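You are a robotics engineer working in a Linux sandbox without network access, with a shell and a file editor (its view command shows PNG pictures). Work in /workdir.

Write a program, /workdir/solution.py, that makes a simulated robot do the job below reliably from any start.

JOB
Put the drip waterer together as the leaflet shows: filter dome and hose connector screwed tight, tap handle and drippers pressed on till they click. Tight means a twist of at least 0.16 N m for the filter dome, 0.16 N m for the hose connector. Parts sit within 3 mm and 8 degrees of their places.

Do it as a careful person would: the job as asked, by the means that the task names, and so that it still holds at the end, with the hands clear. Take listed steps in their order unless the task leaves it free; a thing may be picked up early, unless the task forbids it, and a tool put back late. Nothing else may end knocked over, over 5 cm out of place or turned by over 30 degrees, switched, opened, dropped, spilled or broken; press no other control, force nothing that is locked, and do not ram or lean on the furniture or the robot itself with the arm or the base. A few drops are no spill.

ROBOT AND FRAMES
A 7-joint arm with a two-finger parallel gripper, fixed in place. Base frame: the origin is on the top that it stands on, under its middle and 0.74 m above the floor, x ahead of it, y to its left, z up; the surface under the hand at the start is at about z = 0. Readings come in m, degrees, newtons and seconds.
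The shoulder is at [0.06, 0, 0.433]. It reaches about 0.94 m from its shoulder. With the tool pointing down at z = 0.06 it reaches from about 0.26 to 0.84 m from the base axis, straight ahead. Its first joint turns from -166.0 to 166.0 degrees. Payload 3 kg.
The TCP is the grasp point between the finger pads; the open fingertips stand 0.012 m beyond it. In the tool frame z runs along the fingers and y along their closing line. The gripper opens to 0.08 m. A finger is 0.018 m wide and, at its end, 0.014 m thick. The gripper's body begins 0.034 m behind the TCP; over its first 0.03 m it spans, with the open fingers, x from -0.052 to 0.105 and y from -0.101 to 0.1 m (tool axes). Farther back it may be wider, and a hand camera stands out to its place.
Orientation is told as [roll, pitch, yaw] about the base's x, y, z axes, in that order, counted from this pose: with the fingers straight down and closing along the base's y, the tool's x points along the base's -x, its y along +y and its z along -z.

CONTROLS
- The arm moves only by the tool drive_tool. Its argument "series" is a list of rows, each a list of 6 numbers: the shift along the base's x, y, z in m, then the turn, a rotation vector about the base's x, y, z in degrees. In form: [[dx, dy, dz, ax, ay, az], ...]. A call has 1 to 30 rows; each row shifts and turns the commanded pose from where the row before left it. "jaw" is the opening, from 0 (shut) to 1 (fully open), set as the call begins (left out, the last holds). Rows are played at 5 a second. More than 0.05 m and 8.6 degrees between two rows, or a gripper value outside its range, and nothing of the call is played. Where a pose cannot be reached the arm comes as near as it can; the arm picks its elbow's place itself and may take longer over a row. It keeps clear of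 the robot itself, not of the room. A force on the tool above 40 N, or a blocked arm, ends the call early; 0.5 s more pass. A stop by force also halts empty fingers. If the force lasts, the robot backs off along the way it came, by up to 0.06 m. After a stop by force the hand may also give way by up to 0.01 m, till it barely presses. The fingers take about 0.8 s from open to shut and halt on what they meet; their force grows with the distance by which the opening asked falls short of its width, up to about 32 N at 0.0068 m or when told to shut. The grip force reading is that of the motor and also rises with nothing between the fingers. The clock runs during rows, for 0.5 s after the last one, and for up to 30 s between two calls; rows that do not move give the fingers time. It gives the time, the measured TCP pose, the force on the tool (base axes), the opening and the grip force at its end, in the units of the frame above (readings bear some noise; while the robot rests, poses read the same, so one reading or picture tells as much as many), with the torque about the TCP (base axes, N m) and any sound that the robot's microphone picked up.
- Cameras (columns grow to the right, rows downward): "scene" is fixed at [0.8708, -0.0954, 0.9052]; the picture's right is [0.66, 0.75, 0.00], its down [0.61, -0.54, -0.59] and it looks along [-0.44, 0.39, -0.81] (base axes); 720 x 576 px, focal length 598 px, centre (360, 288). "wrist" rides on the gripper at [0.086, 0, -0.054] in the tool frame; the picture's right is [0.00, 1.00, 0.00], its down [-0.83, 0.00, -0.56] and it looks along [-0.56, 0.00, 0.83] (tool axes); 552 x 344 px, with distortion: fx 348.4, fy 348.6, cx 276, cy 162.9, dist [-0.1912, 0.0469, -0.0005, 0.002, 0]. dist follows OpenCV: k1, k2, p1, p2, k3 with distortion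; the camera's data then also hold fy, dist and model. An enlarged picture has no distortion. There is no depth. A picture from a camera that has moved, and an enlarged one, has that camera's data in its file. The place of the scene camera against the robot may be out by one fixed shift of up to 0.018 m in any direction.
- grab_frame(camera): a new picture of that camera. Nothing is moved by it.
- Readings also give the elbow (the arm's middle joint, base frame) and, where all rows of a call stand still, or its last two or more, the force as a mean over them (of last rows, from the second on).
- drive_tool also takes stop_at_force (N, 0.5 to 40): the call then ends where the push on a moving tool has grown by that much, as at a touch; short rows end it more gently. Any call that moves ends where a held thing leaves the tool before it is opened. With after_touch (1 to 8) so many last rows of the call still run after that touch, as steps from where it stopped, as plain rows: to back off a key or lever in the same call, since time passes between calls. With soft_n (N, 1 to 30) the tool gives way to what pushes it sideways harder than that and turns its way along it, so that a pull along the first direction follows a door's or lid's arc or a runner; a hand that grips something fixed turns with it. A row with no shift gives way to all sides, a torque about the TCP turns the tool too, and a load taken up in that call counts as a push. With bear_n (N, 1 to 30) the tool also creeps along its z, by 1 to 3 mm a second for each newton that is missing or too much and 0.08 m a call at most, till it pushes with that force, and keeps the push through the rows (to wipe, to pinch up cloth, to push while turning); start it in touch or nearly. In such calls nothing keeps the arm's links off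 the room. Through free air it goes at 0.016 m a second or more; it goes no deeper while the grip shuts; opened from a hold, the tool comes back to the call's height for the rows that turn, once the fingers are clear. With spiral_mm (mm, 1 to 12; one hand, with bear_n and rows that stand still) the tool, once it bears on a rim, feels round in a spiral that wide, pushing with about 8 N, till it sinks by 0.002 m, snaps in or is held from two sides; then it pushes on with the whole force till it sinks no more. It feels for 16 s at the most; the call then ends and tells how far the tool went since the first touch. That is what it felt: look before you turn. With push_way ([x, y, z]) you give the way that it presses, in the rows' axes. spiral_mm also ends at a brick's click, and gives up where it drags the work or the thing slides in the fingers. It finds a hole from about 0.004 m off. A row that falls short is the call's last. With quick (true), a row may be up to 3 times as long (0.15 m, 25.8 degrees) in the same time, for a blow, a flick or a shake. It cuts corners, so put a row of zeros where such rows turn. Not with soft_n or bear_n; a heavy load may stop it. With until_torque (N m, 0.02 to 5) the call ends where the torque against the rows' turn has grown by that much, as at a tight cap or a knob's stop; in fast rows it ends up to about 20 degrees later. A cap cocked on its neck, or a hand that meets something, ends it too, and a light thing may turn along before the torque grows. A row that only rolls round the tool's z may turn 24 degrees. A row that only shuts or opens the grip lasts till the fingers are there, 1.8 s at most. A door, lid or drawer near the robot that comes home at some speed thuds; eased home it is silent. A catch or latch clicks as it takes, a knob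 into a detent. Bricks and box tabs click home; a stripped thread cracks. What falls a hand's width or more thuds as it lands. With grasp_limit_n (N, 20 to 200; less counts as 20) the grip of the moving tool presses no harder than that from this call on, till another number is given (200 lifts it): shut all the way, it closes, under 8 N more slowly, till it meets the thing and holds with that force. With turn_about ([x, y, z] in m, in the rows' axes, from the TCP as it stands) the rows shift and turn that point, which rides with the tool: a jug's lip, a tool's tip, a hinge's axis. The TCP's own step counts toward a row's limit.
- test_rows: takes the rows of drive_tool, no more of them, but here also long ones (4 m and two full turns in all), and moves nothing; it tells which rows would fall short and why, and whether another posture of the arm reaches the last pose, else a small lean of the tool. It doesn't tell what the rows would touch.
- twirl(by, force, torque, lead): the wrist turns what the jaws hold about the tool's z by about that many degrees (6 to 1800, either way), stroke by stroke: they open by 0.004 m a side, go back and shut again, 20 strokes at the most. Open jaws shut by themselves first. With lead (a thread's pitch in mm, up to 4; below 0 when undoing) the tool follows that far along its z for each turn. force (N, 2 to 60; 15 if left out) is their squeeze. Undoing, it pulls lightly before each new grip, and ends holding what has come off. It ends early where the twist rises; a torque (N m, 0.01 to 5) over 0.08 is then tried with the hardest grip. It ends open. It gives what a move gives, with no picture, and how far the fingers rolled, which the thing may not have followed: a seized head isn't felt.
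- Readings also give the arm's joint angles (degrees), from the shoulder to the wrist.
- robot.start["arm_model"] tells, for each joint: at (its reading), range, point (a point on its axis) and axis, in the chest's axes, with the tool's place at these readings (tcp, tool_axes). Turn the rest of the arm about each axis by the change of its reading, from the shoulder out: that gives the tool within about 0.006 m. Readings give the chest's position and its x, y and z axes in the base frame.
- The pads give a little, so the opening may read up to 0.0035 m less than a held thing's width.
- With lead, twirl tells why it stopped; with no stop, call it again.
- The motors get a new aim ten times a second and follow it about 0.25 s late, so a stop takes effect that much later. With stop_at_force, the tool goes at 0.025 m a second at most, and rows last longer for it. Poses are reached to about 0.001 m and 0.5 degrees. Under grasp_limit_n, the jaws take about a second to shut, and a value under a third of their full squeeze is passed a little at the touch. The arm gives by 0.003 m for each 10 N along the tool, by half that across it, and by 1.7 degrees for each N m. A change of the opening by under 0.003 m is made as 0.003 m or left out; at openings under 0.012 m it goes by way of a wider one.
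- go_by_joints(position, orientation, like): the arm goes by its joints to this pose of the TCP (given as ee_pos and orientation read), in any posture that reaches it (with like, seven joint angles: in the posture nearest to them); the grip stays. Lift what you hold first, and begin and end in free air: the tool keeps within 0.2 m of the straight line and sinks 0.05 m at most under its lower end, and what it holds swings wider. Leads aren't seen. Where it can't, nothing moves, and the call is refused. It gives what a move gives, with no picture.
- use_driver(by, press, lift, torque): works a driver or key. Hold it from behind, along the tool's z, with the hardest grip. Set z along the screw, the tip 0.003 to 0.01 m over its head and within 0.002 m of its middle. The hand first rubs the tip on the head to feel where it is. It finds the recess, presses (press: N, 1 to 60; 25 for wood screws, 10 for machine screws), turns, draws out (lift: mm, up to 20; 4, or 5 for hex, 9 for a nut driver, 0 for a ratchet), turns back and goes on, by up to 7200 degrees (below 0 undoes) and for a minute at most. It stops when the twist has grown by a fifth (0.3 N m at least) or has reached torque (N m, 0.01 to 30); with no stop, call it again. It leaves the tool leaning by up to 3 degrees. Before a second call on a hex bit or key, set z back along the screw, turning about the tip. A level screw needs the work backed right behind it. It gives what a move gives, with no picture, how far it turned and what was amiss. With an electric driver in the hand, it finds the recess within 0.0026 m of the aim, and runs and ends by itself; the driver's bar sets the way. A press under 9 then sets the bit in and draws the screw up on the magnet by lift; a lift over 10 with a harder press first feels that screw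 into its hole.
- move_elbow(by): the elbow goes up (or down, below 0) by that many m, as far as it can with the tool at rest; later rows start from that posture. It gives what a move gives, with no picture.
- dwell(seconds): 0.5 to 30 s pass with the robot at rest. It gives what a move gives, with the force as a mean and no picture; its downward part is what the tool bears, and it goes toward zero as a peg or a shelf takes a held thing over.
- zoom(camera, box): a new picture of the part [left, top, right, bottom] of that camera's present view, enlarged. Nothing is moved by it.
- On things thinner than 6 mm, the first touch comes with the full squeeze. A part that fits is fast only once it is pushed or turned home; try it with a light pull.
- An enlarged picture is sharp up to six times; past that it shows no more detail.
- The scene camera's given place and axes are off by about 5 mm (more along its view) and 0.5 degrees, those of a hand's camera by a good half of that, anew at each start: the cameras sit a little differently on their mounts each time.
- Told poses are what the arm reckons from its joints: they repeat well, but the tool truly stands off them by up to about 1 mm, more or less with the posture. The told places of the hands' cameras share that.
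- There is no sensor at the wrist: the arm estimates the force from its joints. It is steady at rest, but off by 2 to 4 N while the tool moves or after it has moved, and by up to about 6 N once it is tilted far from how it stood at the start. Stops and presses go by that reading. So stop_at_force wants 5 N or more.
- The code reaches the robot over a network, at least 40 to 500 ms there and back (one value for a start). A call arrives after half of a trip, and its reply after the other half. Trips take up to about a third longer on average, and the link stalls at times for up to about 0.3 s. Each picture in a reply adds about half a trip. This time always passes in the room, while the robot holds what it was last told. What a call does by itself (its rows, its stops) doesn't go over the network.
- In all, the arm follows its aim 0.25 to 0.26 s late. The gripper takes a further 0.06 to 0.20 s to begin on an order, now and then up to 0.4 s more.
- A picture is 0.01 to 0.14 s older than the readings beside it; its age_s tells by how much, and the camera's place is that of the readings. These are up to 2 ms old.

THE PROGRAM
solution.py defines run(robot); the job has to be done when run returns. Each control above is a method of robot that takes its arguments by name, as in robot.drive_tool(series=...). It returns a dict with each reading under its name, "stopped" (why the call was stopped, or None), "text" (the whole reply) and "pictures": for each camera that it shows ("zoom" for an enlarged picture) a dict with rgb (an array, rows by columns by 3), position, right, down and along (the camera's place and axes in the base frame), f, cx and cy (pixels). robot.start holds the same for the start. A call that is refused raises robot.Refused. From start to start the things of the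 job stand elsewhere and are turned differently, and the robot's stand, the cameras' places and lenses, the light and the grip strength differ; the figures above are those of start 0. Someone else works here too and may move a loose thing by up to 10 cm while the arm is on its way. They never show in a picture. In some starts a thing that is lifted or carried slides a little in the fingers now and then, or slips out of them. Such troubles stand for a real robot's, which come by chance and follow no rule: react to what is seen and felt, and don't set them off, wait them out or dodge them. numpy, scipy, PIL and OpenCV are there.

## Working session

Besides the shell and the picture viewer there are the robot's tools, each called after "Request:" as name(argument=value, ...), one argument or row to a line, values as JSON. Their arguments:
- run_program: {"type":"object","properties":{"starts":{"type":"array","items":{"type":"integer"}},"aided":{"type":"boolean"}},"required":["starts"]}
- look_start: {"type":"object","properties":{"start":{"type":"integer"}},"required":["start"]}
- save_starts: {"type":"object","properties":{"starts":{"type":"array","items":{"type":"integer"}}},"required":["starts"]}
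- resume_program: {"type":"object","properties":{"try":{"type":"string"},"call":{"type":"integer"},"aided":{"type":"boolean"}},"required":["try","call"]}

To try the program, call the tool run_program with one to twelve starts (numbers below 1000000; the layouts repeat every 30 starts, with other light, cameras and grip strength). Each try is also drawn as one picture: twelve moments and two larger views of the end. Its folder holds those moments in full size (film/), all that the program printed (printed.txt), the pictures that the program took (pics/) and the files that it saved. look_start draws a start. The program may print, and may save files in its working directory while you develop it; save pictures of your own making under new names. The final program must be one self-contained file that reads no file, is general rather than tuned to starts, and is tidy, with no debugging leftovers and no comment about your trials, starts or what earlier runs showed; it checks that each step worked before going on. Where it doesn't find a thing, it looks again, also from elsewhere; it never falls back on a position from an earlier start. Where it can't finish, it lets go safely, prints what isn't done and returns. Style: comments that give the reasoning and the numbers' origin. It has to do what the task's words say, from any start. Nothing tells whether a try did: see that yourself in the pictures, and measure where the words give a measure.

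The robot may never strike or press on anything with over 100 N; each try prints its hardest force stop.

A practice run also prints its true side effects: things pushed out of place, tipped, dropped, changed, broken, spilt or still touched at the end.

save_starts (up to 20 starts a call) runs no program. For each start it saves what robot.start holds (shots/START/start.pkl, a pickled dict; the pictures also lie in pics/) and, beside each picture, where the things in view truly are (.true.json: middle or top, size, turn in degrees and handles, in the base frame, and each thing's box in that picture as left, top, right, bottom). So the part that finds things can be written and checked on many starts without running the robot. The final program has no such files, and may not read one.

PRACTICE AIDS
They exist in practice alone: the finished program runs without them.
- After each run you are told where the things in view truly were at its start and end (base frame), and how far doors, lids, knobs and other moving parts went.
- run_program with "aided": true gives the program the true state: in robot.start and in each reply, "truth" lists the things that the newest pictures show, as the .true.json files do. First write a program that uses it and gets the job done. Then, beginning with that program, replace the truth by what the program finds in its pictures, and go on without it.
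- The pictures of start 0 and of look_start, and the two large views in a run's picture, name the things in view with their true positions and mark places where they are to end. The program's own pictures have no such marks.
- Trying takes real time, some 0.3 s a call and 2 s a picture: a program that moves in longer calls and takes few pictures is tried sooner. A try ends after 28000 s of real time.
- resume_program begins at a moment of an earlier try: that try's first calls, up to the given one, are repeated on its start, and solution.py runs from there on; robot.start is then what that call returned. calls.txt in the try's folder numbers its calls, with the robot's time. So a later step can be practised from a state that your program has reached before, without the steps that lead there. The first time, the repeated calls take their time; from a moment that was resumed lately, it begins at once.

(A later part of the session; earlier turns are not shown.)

View /workdir/v/a.png

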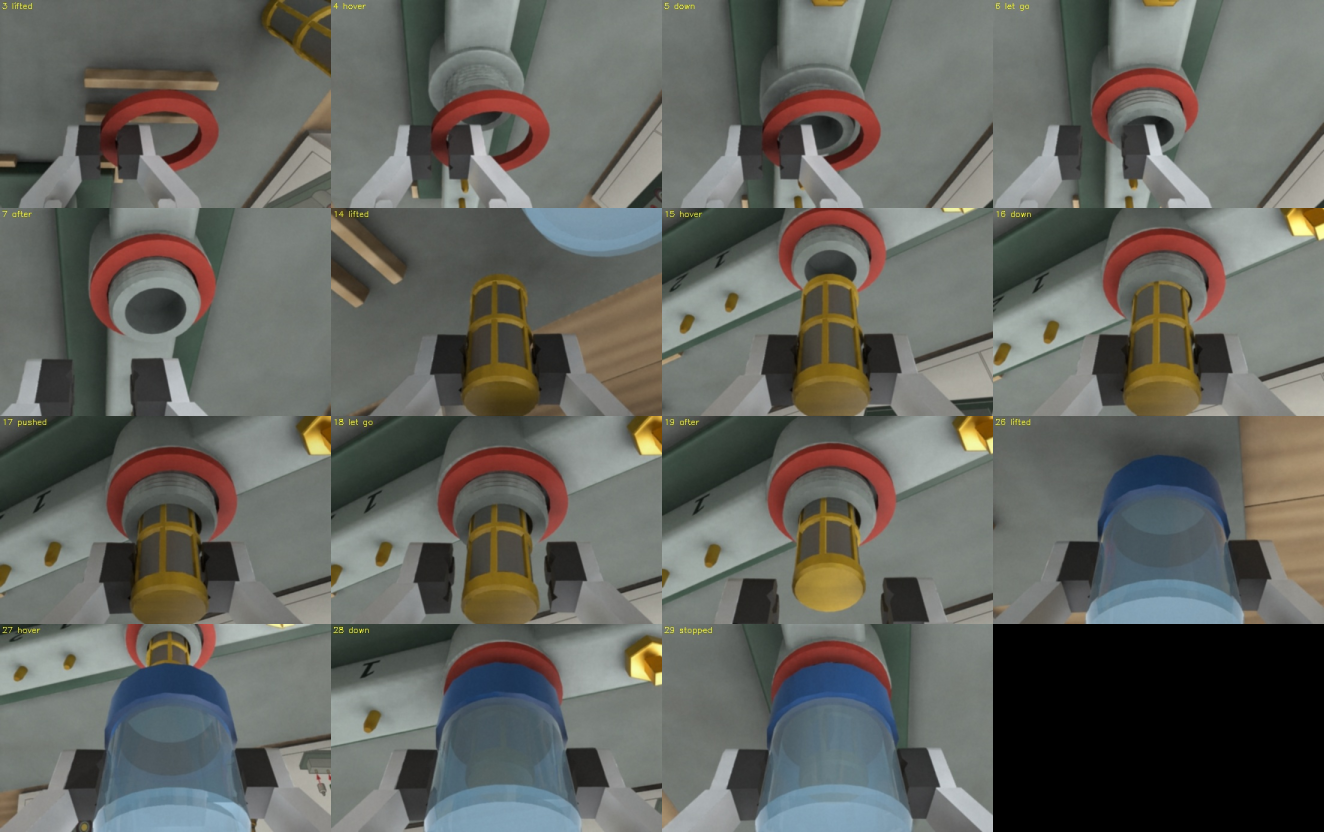

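```bash
cd /workdir && wc -l src/*.py && cat build.py && cat src/a_geo.py src/dev.py src/b_kin.py
```

```text
   87 src/a_geo.py
  181 src/b_kin.py
  134 src/c_arm.py
   48 src/dev.py
  187 src/e_see.py
  213 src/f_things.py
  122 src/g_bench.py
  177 src/h_eyes.py
  195 src/i_plan.py
   53 src/j_job.py
 1397 total
import sys,re,glob,base64
# python build.py [extra dev main] [state.pkl]   |  python build.py final
files=sorted(glob.glob('src/?_*.py'))
if sys.argv[1:]==['final']:
    s=''.join(open(f).read() for f in files)
    s=''.join(l for l in s.splitlines(True) if not l.rstrip().endswith('# DEV')).rstrip()+'\n'
else:
    k=[i for i,f in enumerate(files) if 'a_geo' in f][0]
    s=''.join(open(f).read() for f in files[:k+1]+['src/dev.py']+files[k+1:])
    if len(sys.argv)>2: s+='\nSTATE = %r\n'%base64.b64encode(open(sys.argv[2],'rb').read())
    if len(sys.argv)>1: s+=open(sys.argv[1]).read()
open('solution.py','w').write(s); compile(s,'solution.py','exec'); print(len(s.splitlines()),'lines')
import itertools
from dataclasses import dataclass, field

import cv2
import numpy as np
from scipy.ndimage import map_coordinates
from scipy.optimize import least_squares
from scipy.spatial.transform import Rotation

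# ---------------------------------------------------------------------------
# Poses: 4 x 4 matrices, or stacks of them. Millimetres and degrees throughout.
# ---------------------------------------------------------------------------

UP = np.array([0.0, 0.0, 1.0])


def shift(x=0.0, y=0.0, z=0.0):
    x, y, z = np.broadcast_arrays(x, y, z)
    T = np.tile(np.eye(4), x.shape + (1, 1))
    T[..., 0, 3], T[..., 1, 3], T[..., 2, 3] = x, y, z
    return T


def turn(axis, degrees):
    i, j = {"x": (1, 2), "y": (2, 0), "z": (0, 1)}[axis]
    a = np.radians(degrees)
    T = np.tile(np.eye(4), np.shape(a) + (1, 1))
    T[..., i, i] = T[..., j, j] = np.cos(a)
    T[..., j, i], T[..., i, j] = np.sin(a), -np.sin(a)
    return T


def frame(R, p):
    T = np.eye(4)
    T[:3, :3], T[:3, 3] = R, p
    return T


def step(v):
    """The pose given by a shift v[:3] and a rotation vector v[3:]."""
    return frame(Rotation.from_rotvec(v[3:6], degrees=True).as_matrix(), v[:3])


def inv(T):
    return np.linalg.inv(T)


def place(T, points):
    """Points (n, 3) of the frame or frames T, told in the frame around."""
    return np.asarray(points, float) @ np.swapaxes(T[..., :3, :3], -1, -2) + T[..., None, :3, 3]


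def at(T, x=0.0, y=0.0, z=0.0):
    return T[..., :3, :3] @ np.array([x, y, z], float) + T[..., :3, 3]


def difference(A, B):
    """Shift and rotation vector, in the outer axes, that lead from pose A to pose B."""
    w = Rotation.from_matrix(B[:3, :3] @ A[:3, :3].T).as_rotvec(degrees=True)
    return np.r_[B[:3, 3] - A[:3, 3], w]


def length(v):
    return np.linalg.norm(v, axis=-1)


def unit(v):
    return v / np.maximum(length(v), 1e-9)[..., None]


def angle(u, v):
    return np.degrees(np.arccos(np.clip(np.sum(unit(u) * unit(v), -1), -1, 1)))


def wrap(degrees, period=360.0):
    return (degrees + period / 2) % period - period / 2


def heading(v):
    return np.degrees(np.arctan2(v[..., 1], v[..., 0]))


def grid(*axes):
    """All combinations of the values, as one flat array for each axis."""
    return [a.ravel() for a in np.meshgrid(*axes, indexing="ij")]


import time as _time, pickle as _pickle
VERBOSE = True
def log(*a):
    print(*[np.round(x, 2).tolist() if isinstance(x, (np.ndarray, float, np.floating)) else x for x in a])
def trace(control, arguments, r):
    if not VERBOSE: return
    a = {k: v for k, v in arguments.items() if k not in ('series', 'position', 'orientation', 'like')}
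    extra = [l for l in r['text'].split('\n') if not l.startswith(('clock', 'ee_pos', 'orientation', 'force:', 'mean force', 'wrist_torque', 'grip_width', 'finger_force', 'joint', 'elbow', 'chest'))]
    s = ''
    if 'series' in arguments: s = (np.sum(arguments['series'], 0) * [1000, 1000, 1000, 1, 1, 1]).round(1).tolist()
    if 'like' in arguments: s = 'dq %.1f' % np.abs(np.array(arguments['like']) - r['joint angles']).max()
    print('   .', r['clock'], control[:5], s, a or '', (np.array(r['ee_pos']) * 1000).round(1).tolist(), r['orientation'], 'F', r['force'], 'T', r['wrist_torque'], 'w', round(r['grip_width'] * 1000, 1), r['finger_force'], r['stopped'] or '', extra or '')
SHOW = [0]
def show(tag, sights, x, up=1):
    if SHOW is None: return
    pics = []
    for s in sights:
        if not any(s.picture is p for p in pics): pics.append(s.picture)
    p = pics[-1]
    im = np.ascontiguousarray(np.clip(p.raw, 0, 255).astype(np.uint8)[:, :, ::-1])
    for s in sights:
        if s.picture is p:
            for u in p.lens(place(s.view(x), s.outline(x)[0])): cv2.circle(im, tuple(int(k) for k in np.rint(u)), 0, (255, 0, 255), -1)
    SHOW[0] += 1
    cv2.putText(im, f'{SHOW[0]} {tag} ' + ' '.join(f'{s.support:.2f}/{s.count}' for s in sights if s.picture is p), (3, 14), 0, .45, (0, 255, 255), 1)
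    cv2.imwrite(f'dbg_{SHOW[0]:03d}_{tag.replace(" ", "_")}.jpg', im)
def save_state(job, tag):
    b = job.bench
    _pickle.dump(dict(M=b.manifold, corr=job.eyes.correction, mat=job.eyes.mat, mount=job.eyes.mount, lens=(job.eyes.lens.size, job.eyes.lens.f, job.eyes.lens.centre), parts=[(p.pose, p.sure, p.mounted) for p in b.parts],
                      held=None if b.held is None else b.parts.index(b.held), grip=getattr(job, 'grip', None), hold=None if b.held is None else b.held.holds.index(job.hold)), open(f'state_{tag}.pkl', 'wb'))
    print('STATE', tag, 'clock', job.arm.reply['clock'])
def load_state(robot):
    import base64
    st = _pickle.loads(base64.b64decode(STATE))
    job = Job.__new__(Job); job.arm = Arm(robot); e = job.eyes = Eyes.__new__(Eyes)
    e.arm, e.mount, e.correction, e.mat = job.arm, st['mount'], st['corr'], st['mat']
    e.lens = Picture.__new__(Picture); e.lens.size, e.lens.f, e.lens.centre = st['lens']
    b = job.bench = e.bench = Bench(st['M']); job.planner = Planner(job.arm, b)
    for p, v in zip(b.parts, st['parts']): p.pose, p.sure, p.mounted = v
    if st['held'] is not None:
        b.held = b.parts[st['held']]; job.hold = b.held.holds[st['hold']]; job.carry(st['grip'])
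    return job
def keep(tag, picture):
    SHOW[0] += 1
    im = np.ascontiguousarray(np.clip(picture.raw, 0, 255).astype(np.uint8)[:, :, ::-1]); cv2.putText(im, f'{SHOW[0]} {tag}', (3, 14), 0, .45, (0, 255, 255), 1)
    cv2.imwrite(f'dbg_{SHOW[0]:03d}_{tag.replace(" ", "_")}.jpg', im)
    p = {k: getattr(picture, k) for k in ('told', 'pose', 'f', 'centre', 'opening', 'tool')}; p['raw'] = np.uint8(np.clip(picture.raw + .5, 0, 255)); p['mat'] = (picture.raw / picture.rgb)[np.isfinite(picture.raw / picture.rgb).all(-1)][0]
    _pickle.dump(p, open(f'dbg_{SHOW[0]:03d}.pkl', 'wb'))
# ---------------------------------------------------------------------------
# The arm's kinematics. The lengths are the distances between the joint axes
# that robot.start["arm_model"] tells; the joints turn about z y z y z y z.
# ---------------------------------------------------------------------------

SHOULDER = np.array([60.0, 0.0, 433.0])
UPPER_ARM = np.array([82.5, 0.0, 316.0])
FOREARM = np.array([-82.5, 0.0, 384.0])
WRIST_TO_TCP = np.array([-88.0, 0.0, 207.0])
JOINT_LOW = np.array([-164.0, -99.0, -164.0, 6.0, -164.0, -33.0, -209.0])
JOINT_HIGH = np.array([164.0, 99.0, 164.0, 174.0, 164.0, 179.0, 119.0])
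FINGERS_DOWN = turn("y", 180.0)      # the pose that the robot calls orientation [0, 0, 0]


def link_frames(q):
    """Frames of the upper arm, the forearm, the two wrist links and the tool at joint angles q."""
    q = np.moveaxis(np.asarray(q, float), -1, 0)
    upper = shift(*SHOULDER) @ turn("z", q[0]) @ turn("y", q[1]) @ turn("z", q[2])
    fore = upper @ shift(*UPPER_ARM) @ turn("y", q[3])
    wrist = fore @ shift(*FOREARM) @ turn("z", q[4])
    bent = wrist @ turn("y", q[5])
    return upper, fore, wrist, bent, bent @ shift(*WRIST_TO_TCP) @ turn("z", q[6])


def tool_pose(q):
    return link_frames(q)[-1]


def joint_margin(q):
    return np.minimum(q - JOINT_LOW, JOINT_HIGH - q)


def postures(T, last=np.arange(-204.0, 116.0, 4.0)):
    """Joint angles (n, 7) that reach the tool pose T, in closed form for each angle of the last joint."""
    bent = T @ turn("z", -last) @ shift(*-WRIST_TO_TCP)
    w = np.einsum("nji,nj->ni", bent[:, :3, :3], bent[:, :3, 3] - SHOULDER)
    a, b = length(UPPER_ARM), length(FOREARM)
    cosine = (length(w) ** 2 - a * a - b * b) / (2 * a * b)
    elbow = np.degrees(np.arccos(np.clip(cosine, -1, 1))) + angle(UPPER_ARM, FOREARM)
    u = turn("y", -elbow)[:, :3, :3] @ UPPER_ARM + FOREARM
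    sine = -w[:, 1] / u[:, 0]
    ok = (np.abs(cosine) < 1) & (np.abs(sine) < 1)
    bent, w, u, elbow, last = bent[ok], w[ok], u[ok], elbow[ok], last[ok]
    roll = np.degrees(np.arcsin(sine[ok]))
    found = []
    for q5 in (roll, wrap(180 - roll)):
        q6 = wrap(np.degrees(np.arctan2(u[:, 0] * np.cos(np.radians(q5)), u[:, 2]) - np.arctan2(w[:, 0], w[:, 2])))
        R = bent @ turn("y", -q6) @ turn("z", -q5) @ turn("y", -elbow)
        q1, q2 = heading(R[:, :2, 2]), angle(R[:, :3, 2], UP)
        q3 = np.degrees(np.arctan2(R[:, 2, 1], -R[:, 2, 0]))
        found.append(np.c_[q1, q2, q3, elbow, q5, q6, last])
        found.append(np.c_[wrap(q1 + 180), -q2, wrap(q3 + 180), elbow, q5, q6, last])
    q = np.vstack(found)
    return q[joint_margin(q).min(1) > 2]


def follow(q, T):
    """The posture at pose T that the least joint motion from q leads to, as in a straight move; or None."""
    q = np.array(q, float)
    weight = np.r_[np.ones(3), np.full(3, 4.0)]       # one degree counts as 4 mm
    for _ in range(60):
        tools = tool_pose(q + np.vstack([np.zeros(7), 0.1 * np.eye(7)]))
        error = difference(tools[0], T) * weight
        if length(error) < 0.1:
            return q if joint_margin(q).min() > 1 else None
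        turns = Rotation.from_matrix(tools[1:, :3, :3] @ tools[0, :3, :3].T).as_rotvec(degrees=True)
        J = (np.c_[tools[1:, :3, 3] - tools[0, :3, 3], turns] * weight).T / 0.1
        dq = J.T @ np.linalg.solve(J @ J.T + 0.02 * np.eye(6), error)
        q += dq / max(1.0, np.abs(dq).max() / 5)
    return None


def awkwardness(q):
    """Low for postures with the elbow up, a plain wrist and room left in every joint."""
    cramped = np.sum(np.maximum(0, 1 - joint_margin(q) / [30, 20, 30, 12, 30, 20, 30]) ** 2, -1)
    straight = np.maximum(0, 1 - (q[..., 3] - 27) / 25) ** 2
    return 4 * cramped + 2 * straight + (q[..., 2] / 70) ** 2 + (q[..., 4] / 110) ** 2


# ---------------------------------------------------------------------------
# What the robot has to keep clear of, and its own shape.
# ---------------------------------------------------------------------------

@dataclass
class Block:
    """A box, or a cylinder round its z, with its middle at `pose`."""
    pose: np.ndarray
    half: np.ndarray
    round: bool = False

    def __post_init__(self):
        self.back = inv(self.pose)

    def moved(self, T, grown=0.0):
        return Block(T @ self.pose, self.half + grown, self.round)

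    def distance(self, points):
        p = np.abs(points @ self.back[:3, :3].T + self.back[:3, 3])
        if self.round:
            p = np.stack([np.hypot(p[..., 0], p[..., 1]), p[..., 2]], -1)
        d = p - self.half[-p.shape[-1]:]
        return length(np.maximum(d, 0)) + np.minimum(d.max(-1), 0)

    def skin(self, spacing):
        """Points all over the surface."""
        counts = np.ceil(2 * self.half / spacing).astype(int) + 1
        p = np.stack(grid(*[np.linspace(-1, 1, n) for n in counts]), -1)
        p = p[np.abs(p).max(1) > 0.999]
        if self.round:
            p[:, :2] = unit(p[:, :2]) * np.abs(p[:, :2]).max(1, keepdims=True)
        return place(self.pose, p * self.half)


def box(xs, ys, zs):
    low, high = np.array([xs, ys, zs], float).T
    return Block(shift(*(low + high) / 2), (high - low) / 2)


def post(radius, z0, z1, x=0.0, y=0.0):
    return Block(shift(x, y, (z0 + z1) / 2), np.array([radius, radius, (z1 - z0) / 2]), True)


# The hand in its own axes: the robot's description, refined from a side view of the hand.
CAMERA_HOUSING = Block(shift(93.5, 0, -67.5) @ turn("y", -34.1), np.array([13.0, 17.0, 13.0]))
PALM = [
    box((-20, 20), (-102, 102), (-60, -34)),
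    box((-29, 29), (-102, 102), (-107, -60)),
    box((-45, 45), (-102, 102), (-155, -107)),
    box((-52, -29), (-19, 19), (-84, -47)),
    Block(shift(57, 0, -86) @ turn("y", -23.0), np.array([32.0, 6.0, 6.0])),
    CAMERA_HOUSING,
]
PALM_POINTS = np.vstack([b.skin(s) for b, s in zip(PALM, (14, 22, 35, 14, 16, 13))])
# One finger with its pad at y = 0; the corners of its tip are cut off by 3 mm.
FINGER = [box((-6, 6), (0, 14), (9, 12)), box((-9, 9), (0, 14.5), (-8, 9)),
          box((-10, 10), (0, 21), (-20, -8)), box((-11, 11), (0, 27), (-34, -20))]
FINGER_POINTS = np.vstack([b.skin(s) for b, s in zip(FINGER, (7, 9, 12, 14))])
# Balls round the links: the link's number in link_frames, the middle there, the radius.
LINK_BALLS = [(1, (0, 0, 0), 95), (1, (-82, 0, 120), 70), (1, (-82, 0, 220), 70), (2, (0, 0, -90), 85),
              (2, (0, 45, 0), 70), (2, (0, -45, 0), 70), (3, (-88, 0, -15), 65), (3, (-88, 0, 55), 50)]
# The robot's stand as the scene camera shows it: foot, plate and the pole on the plate; then the trunk.
STAND = [post(100, 0, 60), box((-220, 140), (-140, 220), (55, 103)), post(50, 100, 1500, -185, 165)]
TRUNK = [post(78, 100, 300, 60), box((-95, 60), (-95, 95), (100, 200)), post(115, 300, 500, 60)]


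def finger_points(opening):
    one = FINGER_POINTS + [0, opening / 2, 0]
    return np.vstack([one, one * [1, -1, 1]])


def clearance(points, blocks, radii=0.0, far=60.0):
    """For each set of points (..., n, 3), its least distance from the blocks, up to `far`."""
    shape = points.shape[:-2]
    points = points.reshape((-1,) + points.shape[-2:])
    middle = points.mean(1)
    reach = (length(points - middle[:, None]) + radii).max(1)
    least = np.full(len(points), far)
    for block in blocks:
        near = block.distance(middle) - reach < least
        if near.any():
            least[near] = np.minimum(least[near], (block.distance(points[near]) - radii).min(-1))
    return least.reshape(shape)


def hand_clearance(T, opening, blocks):
    """The palm counts as 2 mm thicker, as its shape is known less well than the fingers'."""
    return np.minimum(clearance(place(T, finger_points(opening)), blocks),
                      clearance(place(T, PALM_POINTS), blocks) - 2)


def arm_clearance(q, blocks):
    """The links' distance from the blocks, and the hand's from the forearm and the upper arm."""
    frames = link_frames(q)
    balls = np.stack([at(frames[link], *middle) for link, middle, _ in LINK_BALLS], -2)
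    radii = np.array([radius for _, _, radius in LINK_BALLS], float)
    corners = place(frames[-1], [(100, 0, -70), (0, 90, -60), (0, -90, -60), (0, 90, -140), (0, -90, -140)])
    own = np.concatenate([balls[..., :4, :], place(frames[0], [(0, 0, 150), (0, 0, 250)])], -2)
    folded = length(corners[..., None, :] - own[..., None, :, :]).min((-1, -2)) - 90
    return np.minimum(clearance(balls, blocks, radii), folded)
```

```bash
cd /workdir && cat src/c_arm.py src/f_things.py
```

```text
# ---------------------------------------------------------------------------
# Moving the arm.
# ---------------------------------------------------------------------------

class Trouble(Exception):
    """A step did not work out; whoever asked for it looks again and tries anew."""


class NoWay(Trouble):
    """No clear way was found, and the arm has not moved."""


class Arm:
    CRUISE = 75.0       # a height that clears any loose part, wherever it may have been moved to

    def __init__(self, robot):
        self.robot = robot
        self.load = np.zeros((0, 3))        # surface points of what the fingers hold, in the tool's axes
        self.random = np.random.default_rng(0)
        self.read(robot.start)

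    def read(self, reply):
        self.reply = reply
        R = Rotation.from_euler("xyz", reply["orientation"], degrees=True).as_matrix()
        self.pose = frame(R @ FINGERS_DOWN[:3, :3], 1000 * np.array(reply["ee_pos"]))
        self.joints = np.array(reply["joint angles"])
        self.opening = 1000 * reply["grip_width"]
        self.force = np.array(reply["force"])
        return reply

    def call(self, control, **arguments):
        try:
            reply = getattr(self.robot, control)(**arguments)
        except self.robot.Refused as refusal:
            raise Trouble(f"{control} was refused: {refusal}") from None
        trace(control, arguments, reply)  # DEV
        return self.read(reply)

    def drive(self, rows, **options):
        """drive_tool, with the rows' shifts in mm."""
        series = np.reshape(rows, (-1, 6)) * np.r_[np.full(3, 0.001), np.ones(3)]
        return self.call("drive_tool", series=series.tolist(), **options)

    def wait(self, seconds=0.5):
        return self.call("dwell", seconds=seconds)

    def grip(self, opening, **options):
        return self.drive(np.zeros(6), jaw=float(np.clip(opening / 80, 0, 1)), **options)

    def open(self):
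        if self.opening < 78:
            self.grip(80)

    def slide(self, T, stride=15.0, **options):
        """Straight to the pose T, `stride` mm a row."""
        d = difference(self.pose, T)
        n = int(np.clip(np.ceil(max(length(d[:3]) / stride, length(d[3:]) / 5)), 1, 28))
        return self.drive([d / n] * n + [np.zeros(6)], **options)

    def room(self, q, blocks):
        """How far the robot and its load stay from everything in the postures q."""
        T = tool_pose(q)
        least = np.minimum(hand_clearance(T, self.opening, blocks + STAND + TRUNK), arm_clearance(q, blocks + STAND))
        if len(self.load):
            least = np.minimum(least, clearance(place(T, self.load), blocks + STAND + TRUNK))
        return least

    def lowest(self, T):
        return place(T, np.vstack([finger_points(self.opening), PALM_POINTS[::7], self.load]))[..., 2].min(-1)

    def route(self, goal, blocks, wanted):
        """Postures to pass on the way to `goal`, straight in joint space, as low over things as is safe."""
        start = self.joints
        ends = tool_pose(np.array([start, goal]))
        at_ends = self.room(np.array([start, goal]), blocks) - 1

        def clear(*stops):
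            q = np.vstack([np.linspace(a, b, 2 + int(np.abs(a - b).max() / 2)) for a, b in zip(stops, stops[1:])])
            # Near its two ends a way can't have more room than the ends have themselves.
            T = tool_pose(q)
            gone = T[:, None, :3, 3] - ends[:, :3, 3]
            need = np.minimum(wanted, (at_ends + 0.2 * length(gone)).min(1))
            height = np.minimum(self.CRUISE, (self.lowest(ends) - 4 + 0.4 * length(gone[..., :2])).min(1))
            return (self.lowest(T) >= height).all() and all((self.room(q[k::4], blocks) >= need[k::4]).all() for k in range(min(4, len(q))))

        def raised(q, T):
            higher = [q]
            for rise in (30, 60, 100, 150, 220):
                q = follow(q, shift(z=rise) @ T)
                if q is None or not clear(higher[-1], q):
                    break
                higher.append(q)
            return higher

        if clear(start, goal):
            return [goal]
        leave, arrive = raised(start, ends[0]), raised(goal, ends[1])
        for i, j in sorted(itertools.product(range(len(leave)), range(len(arrive))), key=sum)[1:]:
            stops = [leave[i]] * (i > 0) + [arrive[j]] * (j > 0) + [goal]
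            if clear(start, *stops):
                return stops
        for tries in range(150):
            # Otherwise by way of some posture with the hand high and in front of the shoulder.
            share = self.random.uniform(0.2, 0.8)
            via = share * leave[-1] + (1 - share) * arrive[-1]
            via[[1, 3]] += self.random.uniform(0, 1) * (np.array([0, 110]) - via[[1, 3]])
            via = np.clip(via + self.random.normal(0, 5 + tries / 5, 7), JOINT_LOW + 6, JOINT_HIGH - 6)
            stops = [leave[-1], via, arrive[-1], goal]
            if clear(start, *stops):
                return stops
        raise NoWay("no clear way to the next pose")

    def travel(self, goal, blocks, wanted=18.0):
        """To the posture `goal`, in pieces short enough that the arm keeps to the checked way."""
        for stop in self.route(goal, blocks, wanted):
            start = self.joints
            pieces = int(np.ceil(np.max(np.abs(stop - start) / [40, 30, 40, 40, 60, 50, 90]) - 0.01))
            for q in np.linspace(start, stop, pieces + 1)[1:]:
                T = tool_pose(q)
                turned = Rotation.from_matrix(T[:3, :3] @ FINGERS_DOWN[:3, :3]).as_euler("xyz", degrees=True)
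                reply = self.call("go_by_joints", position=(T[:3, 3] / 1000).tolist(),
                                  orientation=turned.tolist(), like=q.tolist())
                if reply["stopped"] or length(self.pose[:3, 3] - T[:3, 3]) > 10:
                    raise Trouble(f"the arm was stopped on its way: {reply['stopped']}")

    def best_posture(self, T, blocks, wanted=8.0):
        """The handiest clear posture for the pose T, and its cost; (None, inf) if there is none."""
        q = postures(T)
        cost = awkwardness(q) + np.abs(q - self.joints).sum(1) / 600
        order = np.argsort(cost)[:24]
        order = order[arm_clearance(q[order], blocks + STAND) > wanted] if len(order) else order
        return (q[order[0]], cost[order[0]]) if len(order) else (None, np.inf)


# ---------------------------------------------------------------------------
# The things of the job. Sizes were measured in close pictures of the hand's camera.
# The manifold's frame lies on the table under its middle: x runs from the inlet to the
# last outlet, and y points to the leaflet.
# ---------------------------------------------------------------------------

MAT_TOP, BODY_TOP = 8.0, 50.0
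INLET_X, TAP_X, FILTER_X = -145.0, -88.0, -20.0
OUTLET_X = 46.0 + 35.0 * np.arange(4)
INLET = [lathe((10, 50), (10, 59.5), (8.6, 61)) + [INLET_X, 0, 0]]
TAP = [place(shift(TAP_X) @ turn("z", 30), lathe((10.9, 50), (10.9, 55), sides=6)),
       brick(3.2, 3.2, 55, 67) + [TAP_X, 0, 0]]
OUTLETS = [[lathe((2.9, 50), (2.9, 57.7), (1.8, 61), sides=16) + [x, 0, 0]] for x in OUTLET_X]
BORE = [lathe((12.5, 69)) + [FILTER_X, 0, 0]]
BRASS = INLET + TAP + sum(OUTLETS, [])

MAT = box((-400, 400), (-160, 170), (-50, MAT_TOP))
TABLE = box((-2000, 2000), (-2000, 2000), (-200, 0))
BASE_PLATE = box((-180, 180), (-45, 45), (0, 18))
CORNER_STOPS = [box(sorted((160 * i, 188 * i)), sorted((26 * j, 53 * j)), (0, 18)) for i in (-1, 1) for j in (-1, 1)]
BODY = [box((-166, 166), (-17, 17), (0, BODY_TOP)), post(27.5, 0, 55, FILTER_X), post(18.5, 0, 69, FILTER_X)]
FITTINGS = [post(10, 0, 61, INLET_X), post(11, 0, 55, TAP_X), post(5, 0, 67, TAP_X)] + [post(3, 0, 61, x) for x in OUTLET_X]
RING_RAILS = [box((x - 3, x + 3), (22, 98), (0, 18)) for x in (-264, -236)]
RING_REST = box((-267, -233), (22, 98), (0, 18))
# The leaflet leans back by 30 degrees from y = 180 to the window sill; the wall is behind it.
LEAFLET = [Block(shift(0, 180) @ turn("x", -30) @ shift(0, 40, 150), np.array([210.0, 40.0, 160.0])),
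           box((-210, 210), (180, 380), (0, 4))]
WALL = [box((-2000, 2000), (330, 900), (245, 300)), box((-2000, 2000), (380, 900), (0, 2000))]


UPRIGHT, UPSIDE_DOWN = (0, 0), (180, 0)


@dataclass
class Hold:
    """A way to pinch a part: along which of its axes, how high up, and how wide it is there."""
    axis: str
    height: float
    width: float
    backs: tuple = (0, 3, 6)        # how far the TCP may stay behind that point
    final: bool = True              # whether the part can be mounted in this hold
    out: float = 0.0                # how far the pinch is from the part's axis

    @property
    def opening(self):
        """7 mm to spare on each side; inside the ring there is room for 4."""
        return self.width + (8 if self.out else 14)


@dataclass(eq=False)
class Part:
    """A loose part. Its frame lies in the middle of the face that is down once it is mounted."""
    name: str
    colour: str
    pieces: list            # convex pieces that make up its outline
    blocks: list            # its bulk, for keeping clear of it
    rests: list             # turns about its x and y that it can come to rest in
    holds: list
    seat: tuple             # x and z of its frame on the manifold, and z of the top of what it goes on
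    joint: str              # "laid", "screwed" or "pressed"
    lean: float = 5.0       # it settles when let go with this tilt: under half of what tips it over
    drop: float = 0.0       # how far over its seat it has to be let go
    tone: float = None      # its log(red / green), where another part has a like colour
    cap: list = None        # the piece that alone shows its colour from afar
    round: bool = True
    convex: bool = False    # see-through or latticed: only the hull of its colour is of use
    pose: np.ndarray = None
    sure: float = 0.0       # how well the last sighting bore that pose out, from 0 to 1
    mounted: bool = False

    def __post_init__(self):
        self.points = np.vstack(self.pieces)
        self.rise = self.seat[2] - self.seat[1]
        self.outline = [self.points] if self.convex else self.pieces
        self.height = self.points[:, 2].max()
        self.radius = length(self.points[:, :2]).max()
        self.skin = np.vstack([block.skin(9) for block in self.blocks])

    def middle(self, T=None):
        return at(self.pose if T is None else T, z=self.height / 2)

    def resting(self, rest, yaw, x, y, level):
        """Its pose in that rest, with its middle over (x, y) and its lowest point at z = level."""
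        T = turn("x", rest[0]) @ turn("y", rest[1]) @ shift(z=-self.height / 2)
        return shift(x, y, level - place(T, self.points)[:, 2].min()) @ turn("z", yaw) @ T

    def tilt(self, T=None):
        return angle((self.pose if T is None else T)[..., :3, 2], UP)

    def nudged(self, T, x):
        """The pose T shifted by x[:3] and turned by x[3:6] about the part's middle."""
        middle = self.middle(T)
        return shift(*middle) @ step(x) @ shift(*-middle) @ T


def make_parts():
    """The parts in the order of the leaflet's steps 2 to 7."""
    sector = np.array([(r * np.cos(a), r * np.sin(a), z) for r in (19.5, 27) for a in (0, np.pi / 12) for z in (0, 5)])
    ring = [place(turn("z", a), sector) for a in range(0, 360, 15)]
    cartridge = [lathe((12, 0), (12, 47), (11, 48))]
    dome = [lathe((25.2, 0), (25.2, 16)), lathe((22.3, 16), (22.3, 57), (20.5, 59))]
    connector = [lathe((15.6, 0), (15.6, 17), (13, 20.5)), lathe((8.2, 20.5), (8.2, 28.5)),
                 lathe((6.6, 28.5), (6.6, 32.5)), lathe((6.6, 32), (7.8, 33), (7.8, 39), (5.8, 43))]
    handle = [brick(8, 8, 0, 12, 0.6), brick(24, 6, 12, 28, 3)]
    dripper = [lathe((9.4, 0), (9.4, 19.5), (3.3, 22)), lathe((3.3, 22), (2.6, 27.3), sides=12),
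               lathe((2.6, 27.3), (3.3, 28), (1.8, 33), sides=12)]
    parts = [
        Part("sealing ring", "red", ring, [post(27, 0, 5)], [UPRIGHT],
             [Hold("x", 2.5, 9, (8,), out=22.5)], (FILTER_X, 55, 69), "laid", drop=16, convex=True),
        Part("filter cartridge", "yellow", cartridge, [post(12, 0, 48)], [UPRIGHT, (90, 0)],
             [Hold("x", 40, 24, (0,)), Hold("x", 28, 24, final=False)], (FILTER_X, 55, 69), "laid",
             tone=0.16, cap=[lathe((12, 43), (12, 48))], convex=True),
        Part("filter dome", "blue", dome, [post(25.5, 0, 16), post(22.5, 16, 59)], [UPRIGHT, (94, 0)],
             [Hold("x", 40, 46, (0,))], (FILTER_X, 60, 103), "screwed", convex=True),
        Part("hose connector", "yellow", connector, [post(16, 0, 20.5), post(8.2, 20.5, 43)], [UPRIGHT, (109, 0)],
             [Hold("x", 13, 31)], (INLET_X, 50, 61), "screwed", lean=20, tone=0.34),
        Part("tap handle", "orange", handle, [box((-8, 8), (-8, 8), (0, 12)), box((-24, 24), (-6, 6), (12, 28))],
             [UPRIGHT, (97, 0), UPSIDE_DOWN, (0, 37)], [Hold("x", 20, 48, final=False), Hold("y", 21, 12, (0, 3))],
             (TAP_X, 55, 67), "pressed", lean=10, round=False),
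    ]
    for colour, x in zip(("red", "black", "green", "white"), OUTLET_X):
        parts.append(Part(f"{colour} dripper", colour, dripper, [post(9.5, 0, 21), post(3.3, 21, 33)],
                          [UPRIGHT, (89, 0)], [Hold("x", 12, 18.8), Hold("z", 16.5, 33, final=False)],
                          (x, BODY_TOP, 61), "pressed", lean=15))
    return parts


def corners(blocks):
    return [block.skin(15 if block.round else 1e4) for block in blocks]


def find_manifold(picture):
    """The manifold's pose to some millimetres, from its dark green plate and its two big brass fittings."""
    cell = 5.0
    x, y = np.meshgrid(*[np.arange(-900, 900, cell)] * 2)

    def from_above(colour, z):
        points = np.stack([x, y, np.full_like(x, z)], -1)
        pixels = picture.pixels(points)
        shown = picture.inside(pixels) & (place(inv(picture.pose), points)[..., 2] > 50)
        return picture.sample(picture.colour(colour), pixels) * shown

    plate, brass = from_above("plate", 18), from_above("yellow", 57)
    brass = ramp(cv2.blur(brass, (3, 3)) - cv2.blur(brass, (11, 11)), 0, 0.4)
    brass = cv2.GaussianBlur(cv2.dilate(brass, np.ones((2, 2))), (0, 0), 0.8)
    u, v = np.meshgrid(*[cell * np.arange(-44, 45)] * 2)
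    best = (0.0, None)
    for yaw in np.arange(0, 360, 1.5):
        c, s = np.cos(np.radians(yaw)), np.sin(np.radians(yaw))
        # The body hides the plate's middle, so only the rim counts, against what lies round it.
        outside = np.maximum(np.abs(c * u + s * v) - 180, np.abs(c * v - s * u) - 45)
        rim, around = (outside > -15) & (outside <= 0), (outside > 0) & (outside < 25)
        match = cv2.filter2D(plate, -1, np.float32(rim / rim.sum() - 2 * around / around.sum()))
        for along in (INLET_X, TAP_X):
            move = np.float32([[1, 0, -along * c / cell], [0, 1, -along * s / cell]])
            match = match * (0.6 + 0.4 * cv2.warpAffine(brass, move, brass.shape))
        match *= (y * c - x * s > 100) & (np.hypot(x, y) < 800)       # in reach, and facing the robot
        k = np.unravel_index(np.argmax(match), match.shape)
        if match[k] > best[0]:
            best = (match[k], shift(x[k], y[k]) @ turn("z", yaw))
    log("manifold score", float(best[0]) * 100)  # DEV
    return best[1] if best[0] > 0.18 else None


def blobs(picture, part, hidden):
    """Filled masks of the patches that have the part's colour."""
    mask = np.uint8((picture.colour(part.colour) > 0.5) & (hidden == 0))
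    gap = int(np.clip(picture.f / 170, 1, 9)) if part.convex else 1
    closed = cv2.morphologyEx(mask, cv2.MORPH_CLOSE, cv2.getStructuringElement(cv2.MORPH_ELLIPSE, (2 * gap + 1,) * 2))
    if part.colour in ("black", "white", "blue"):       # drops shadow lines, edges of the mat and grain
        closed = cv2.morphologyEx(closed, cv2.MORPH_OPEN, np.ones((3, 3), np.uint8))
    outlines = cv2.findContours(closed, cv2.RETR_EXTERNAL, cv2.CHAIN_APPROX_SIMPLE)[0]
    for outline in sorted(outlines, key=cv2.contourArea, reverse=True)[:25]:
        if cv2.contourArea(outline) > 25:
            blob = np.zeros_like(mask)
            cv2.fillPoly(blob, [cv2.convexHull(outline) if part.convex else outline], 1)
            yield blob


def centroid(mask):
    m = cv2.moments(mask, True)
    return np.array([m["m10"], m["m01"]]) / max(m["m00"], 1), m["m00"]


def guesses(picture, part, blob, level):
    """Resting poses that explain the blob, as (overlap, pose). level(point) is the ground's z."""
    middle, area = centroid(blob)
    spot = picture.on_level(middle, MAT_TOP + 12)
    typical = picture.scale(spot) ** 2 * part.radius * (2 * part.height if part.height > 10 else 3 * part.radius)
    if not 0.2 < area / typical < 2.0:
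        return []
    doubt = 0.0
    if part.tone is not None:
        tone = np.median(picture.tones[0][(blob > 0) & (picture.colour(part.colour) > 0.5)])
        doubt = 2.5 * max(0.0, abs(tone - part.tone) - 0.07)
    ground, found = level(spot), []
    for rest, outline in [(rest, part.outline) for rest in part.rests] + [(UPRIGHT, part.cap)] * bool(part.cap):
        plain = rest in (UPRIGHT, UPSIDE_DOWN)
        for yaw in [0] if plain and part.round else range(0, 180 if plain else 360, 15):
            T = part.resting(rest, yaw, 0, 0, ground)
            z = place(T, np.vstack(outline))[:, 2].mean()
            T = shift(*picture.on_level(middle, z)[:2]) @ T
            mask = picture.paint(outline, inv(picture.pose) @ T)
            off = middle - centroid(mask)[0]
            mask = np.roll(mask, np.rint(off[::-1]).astype(int), (0, 1))
            T = shift(*(picture.on_level(middle + off, z) - picture.on_level(middle, z))) @ T
            both = np.count_nonzero(mask & blob)
            # The cartridge and the dome are set out standing; many a lying pose has much the same outline.
            unlikely = 0.1 * (part.convex and not plain)
            found.append((both / (np.count_nonzero(mask) + area - both) - doubt - unlikely, T))
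    return found
```

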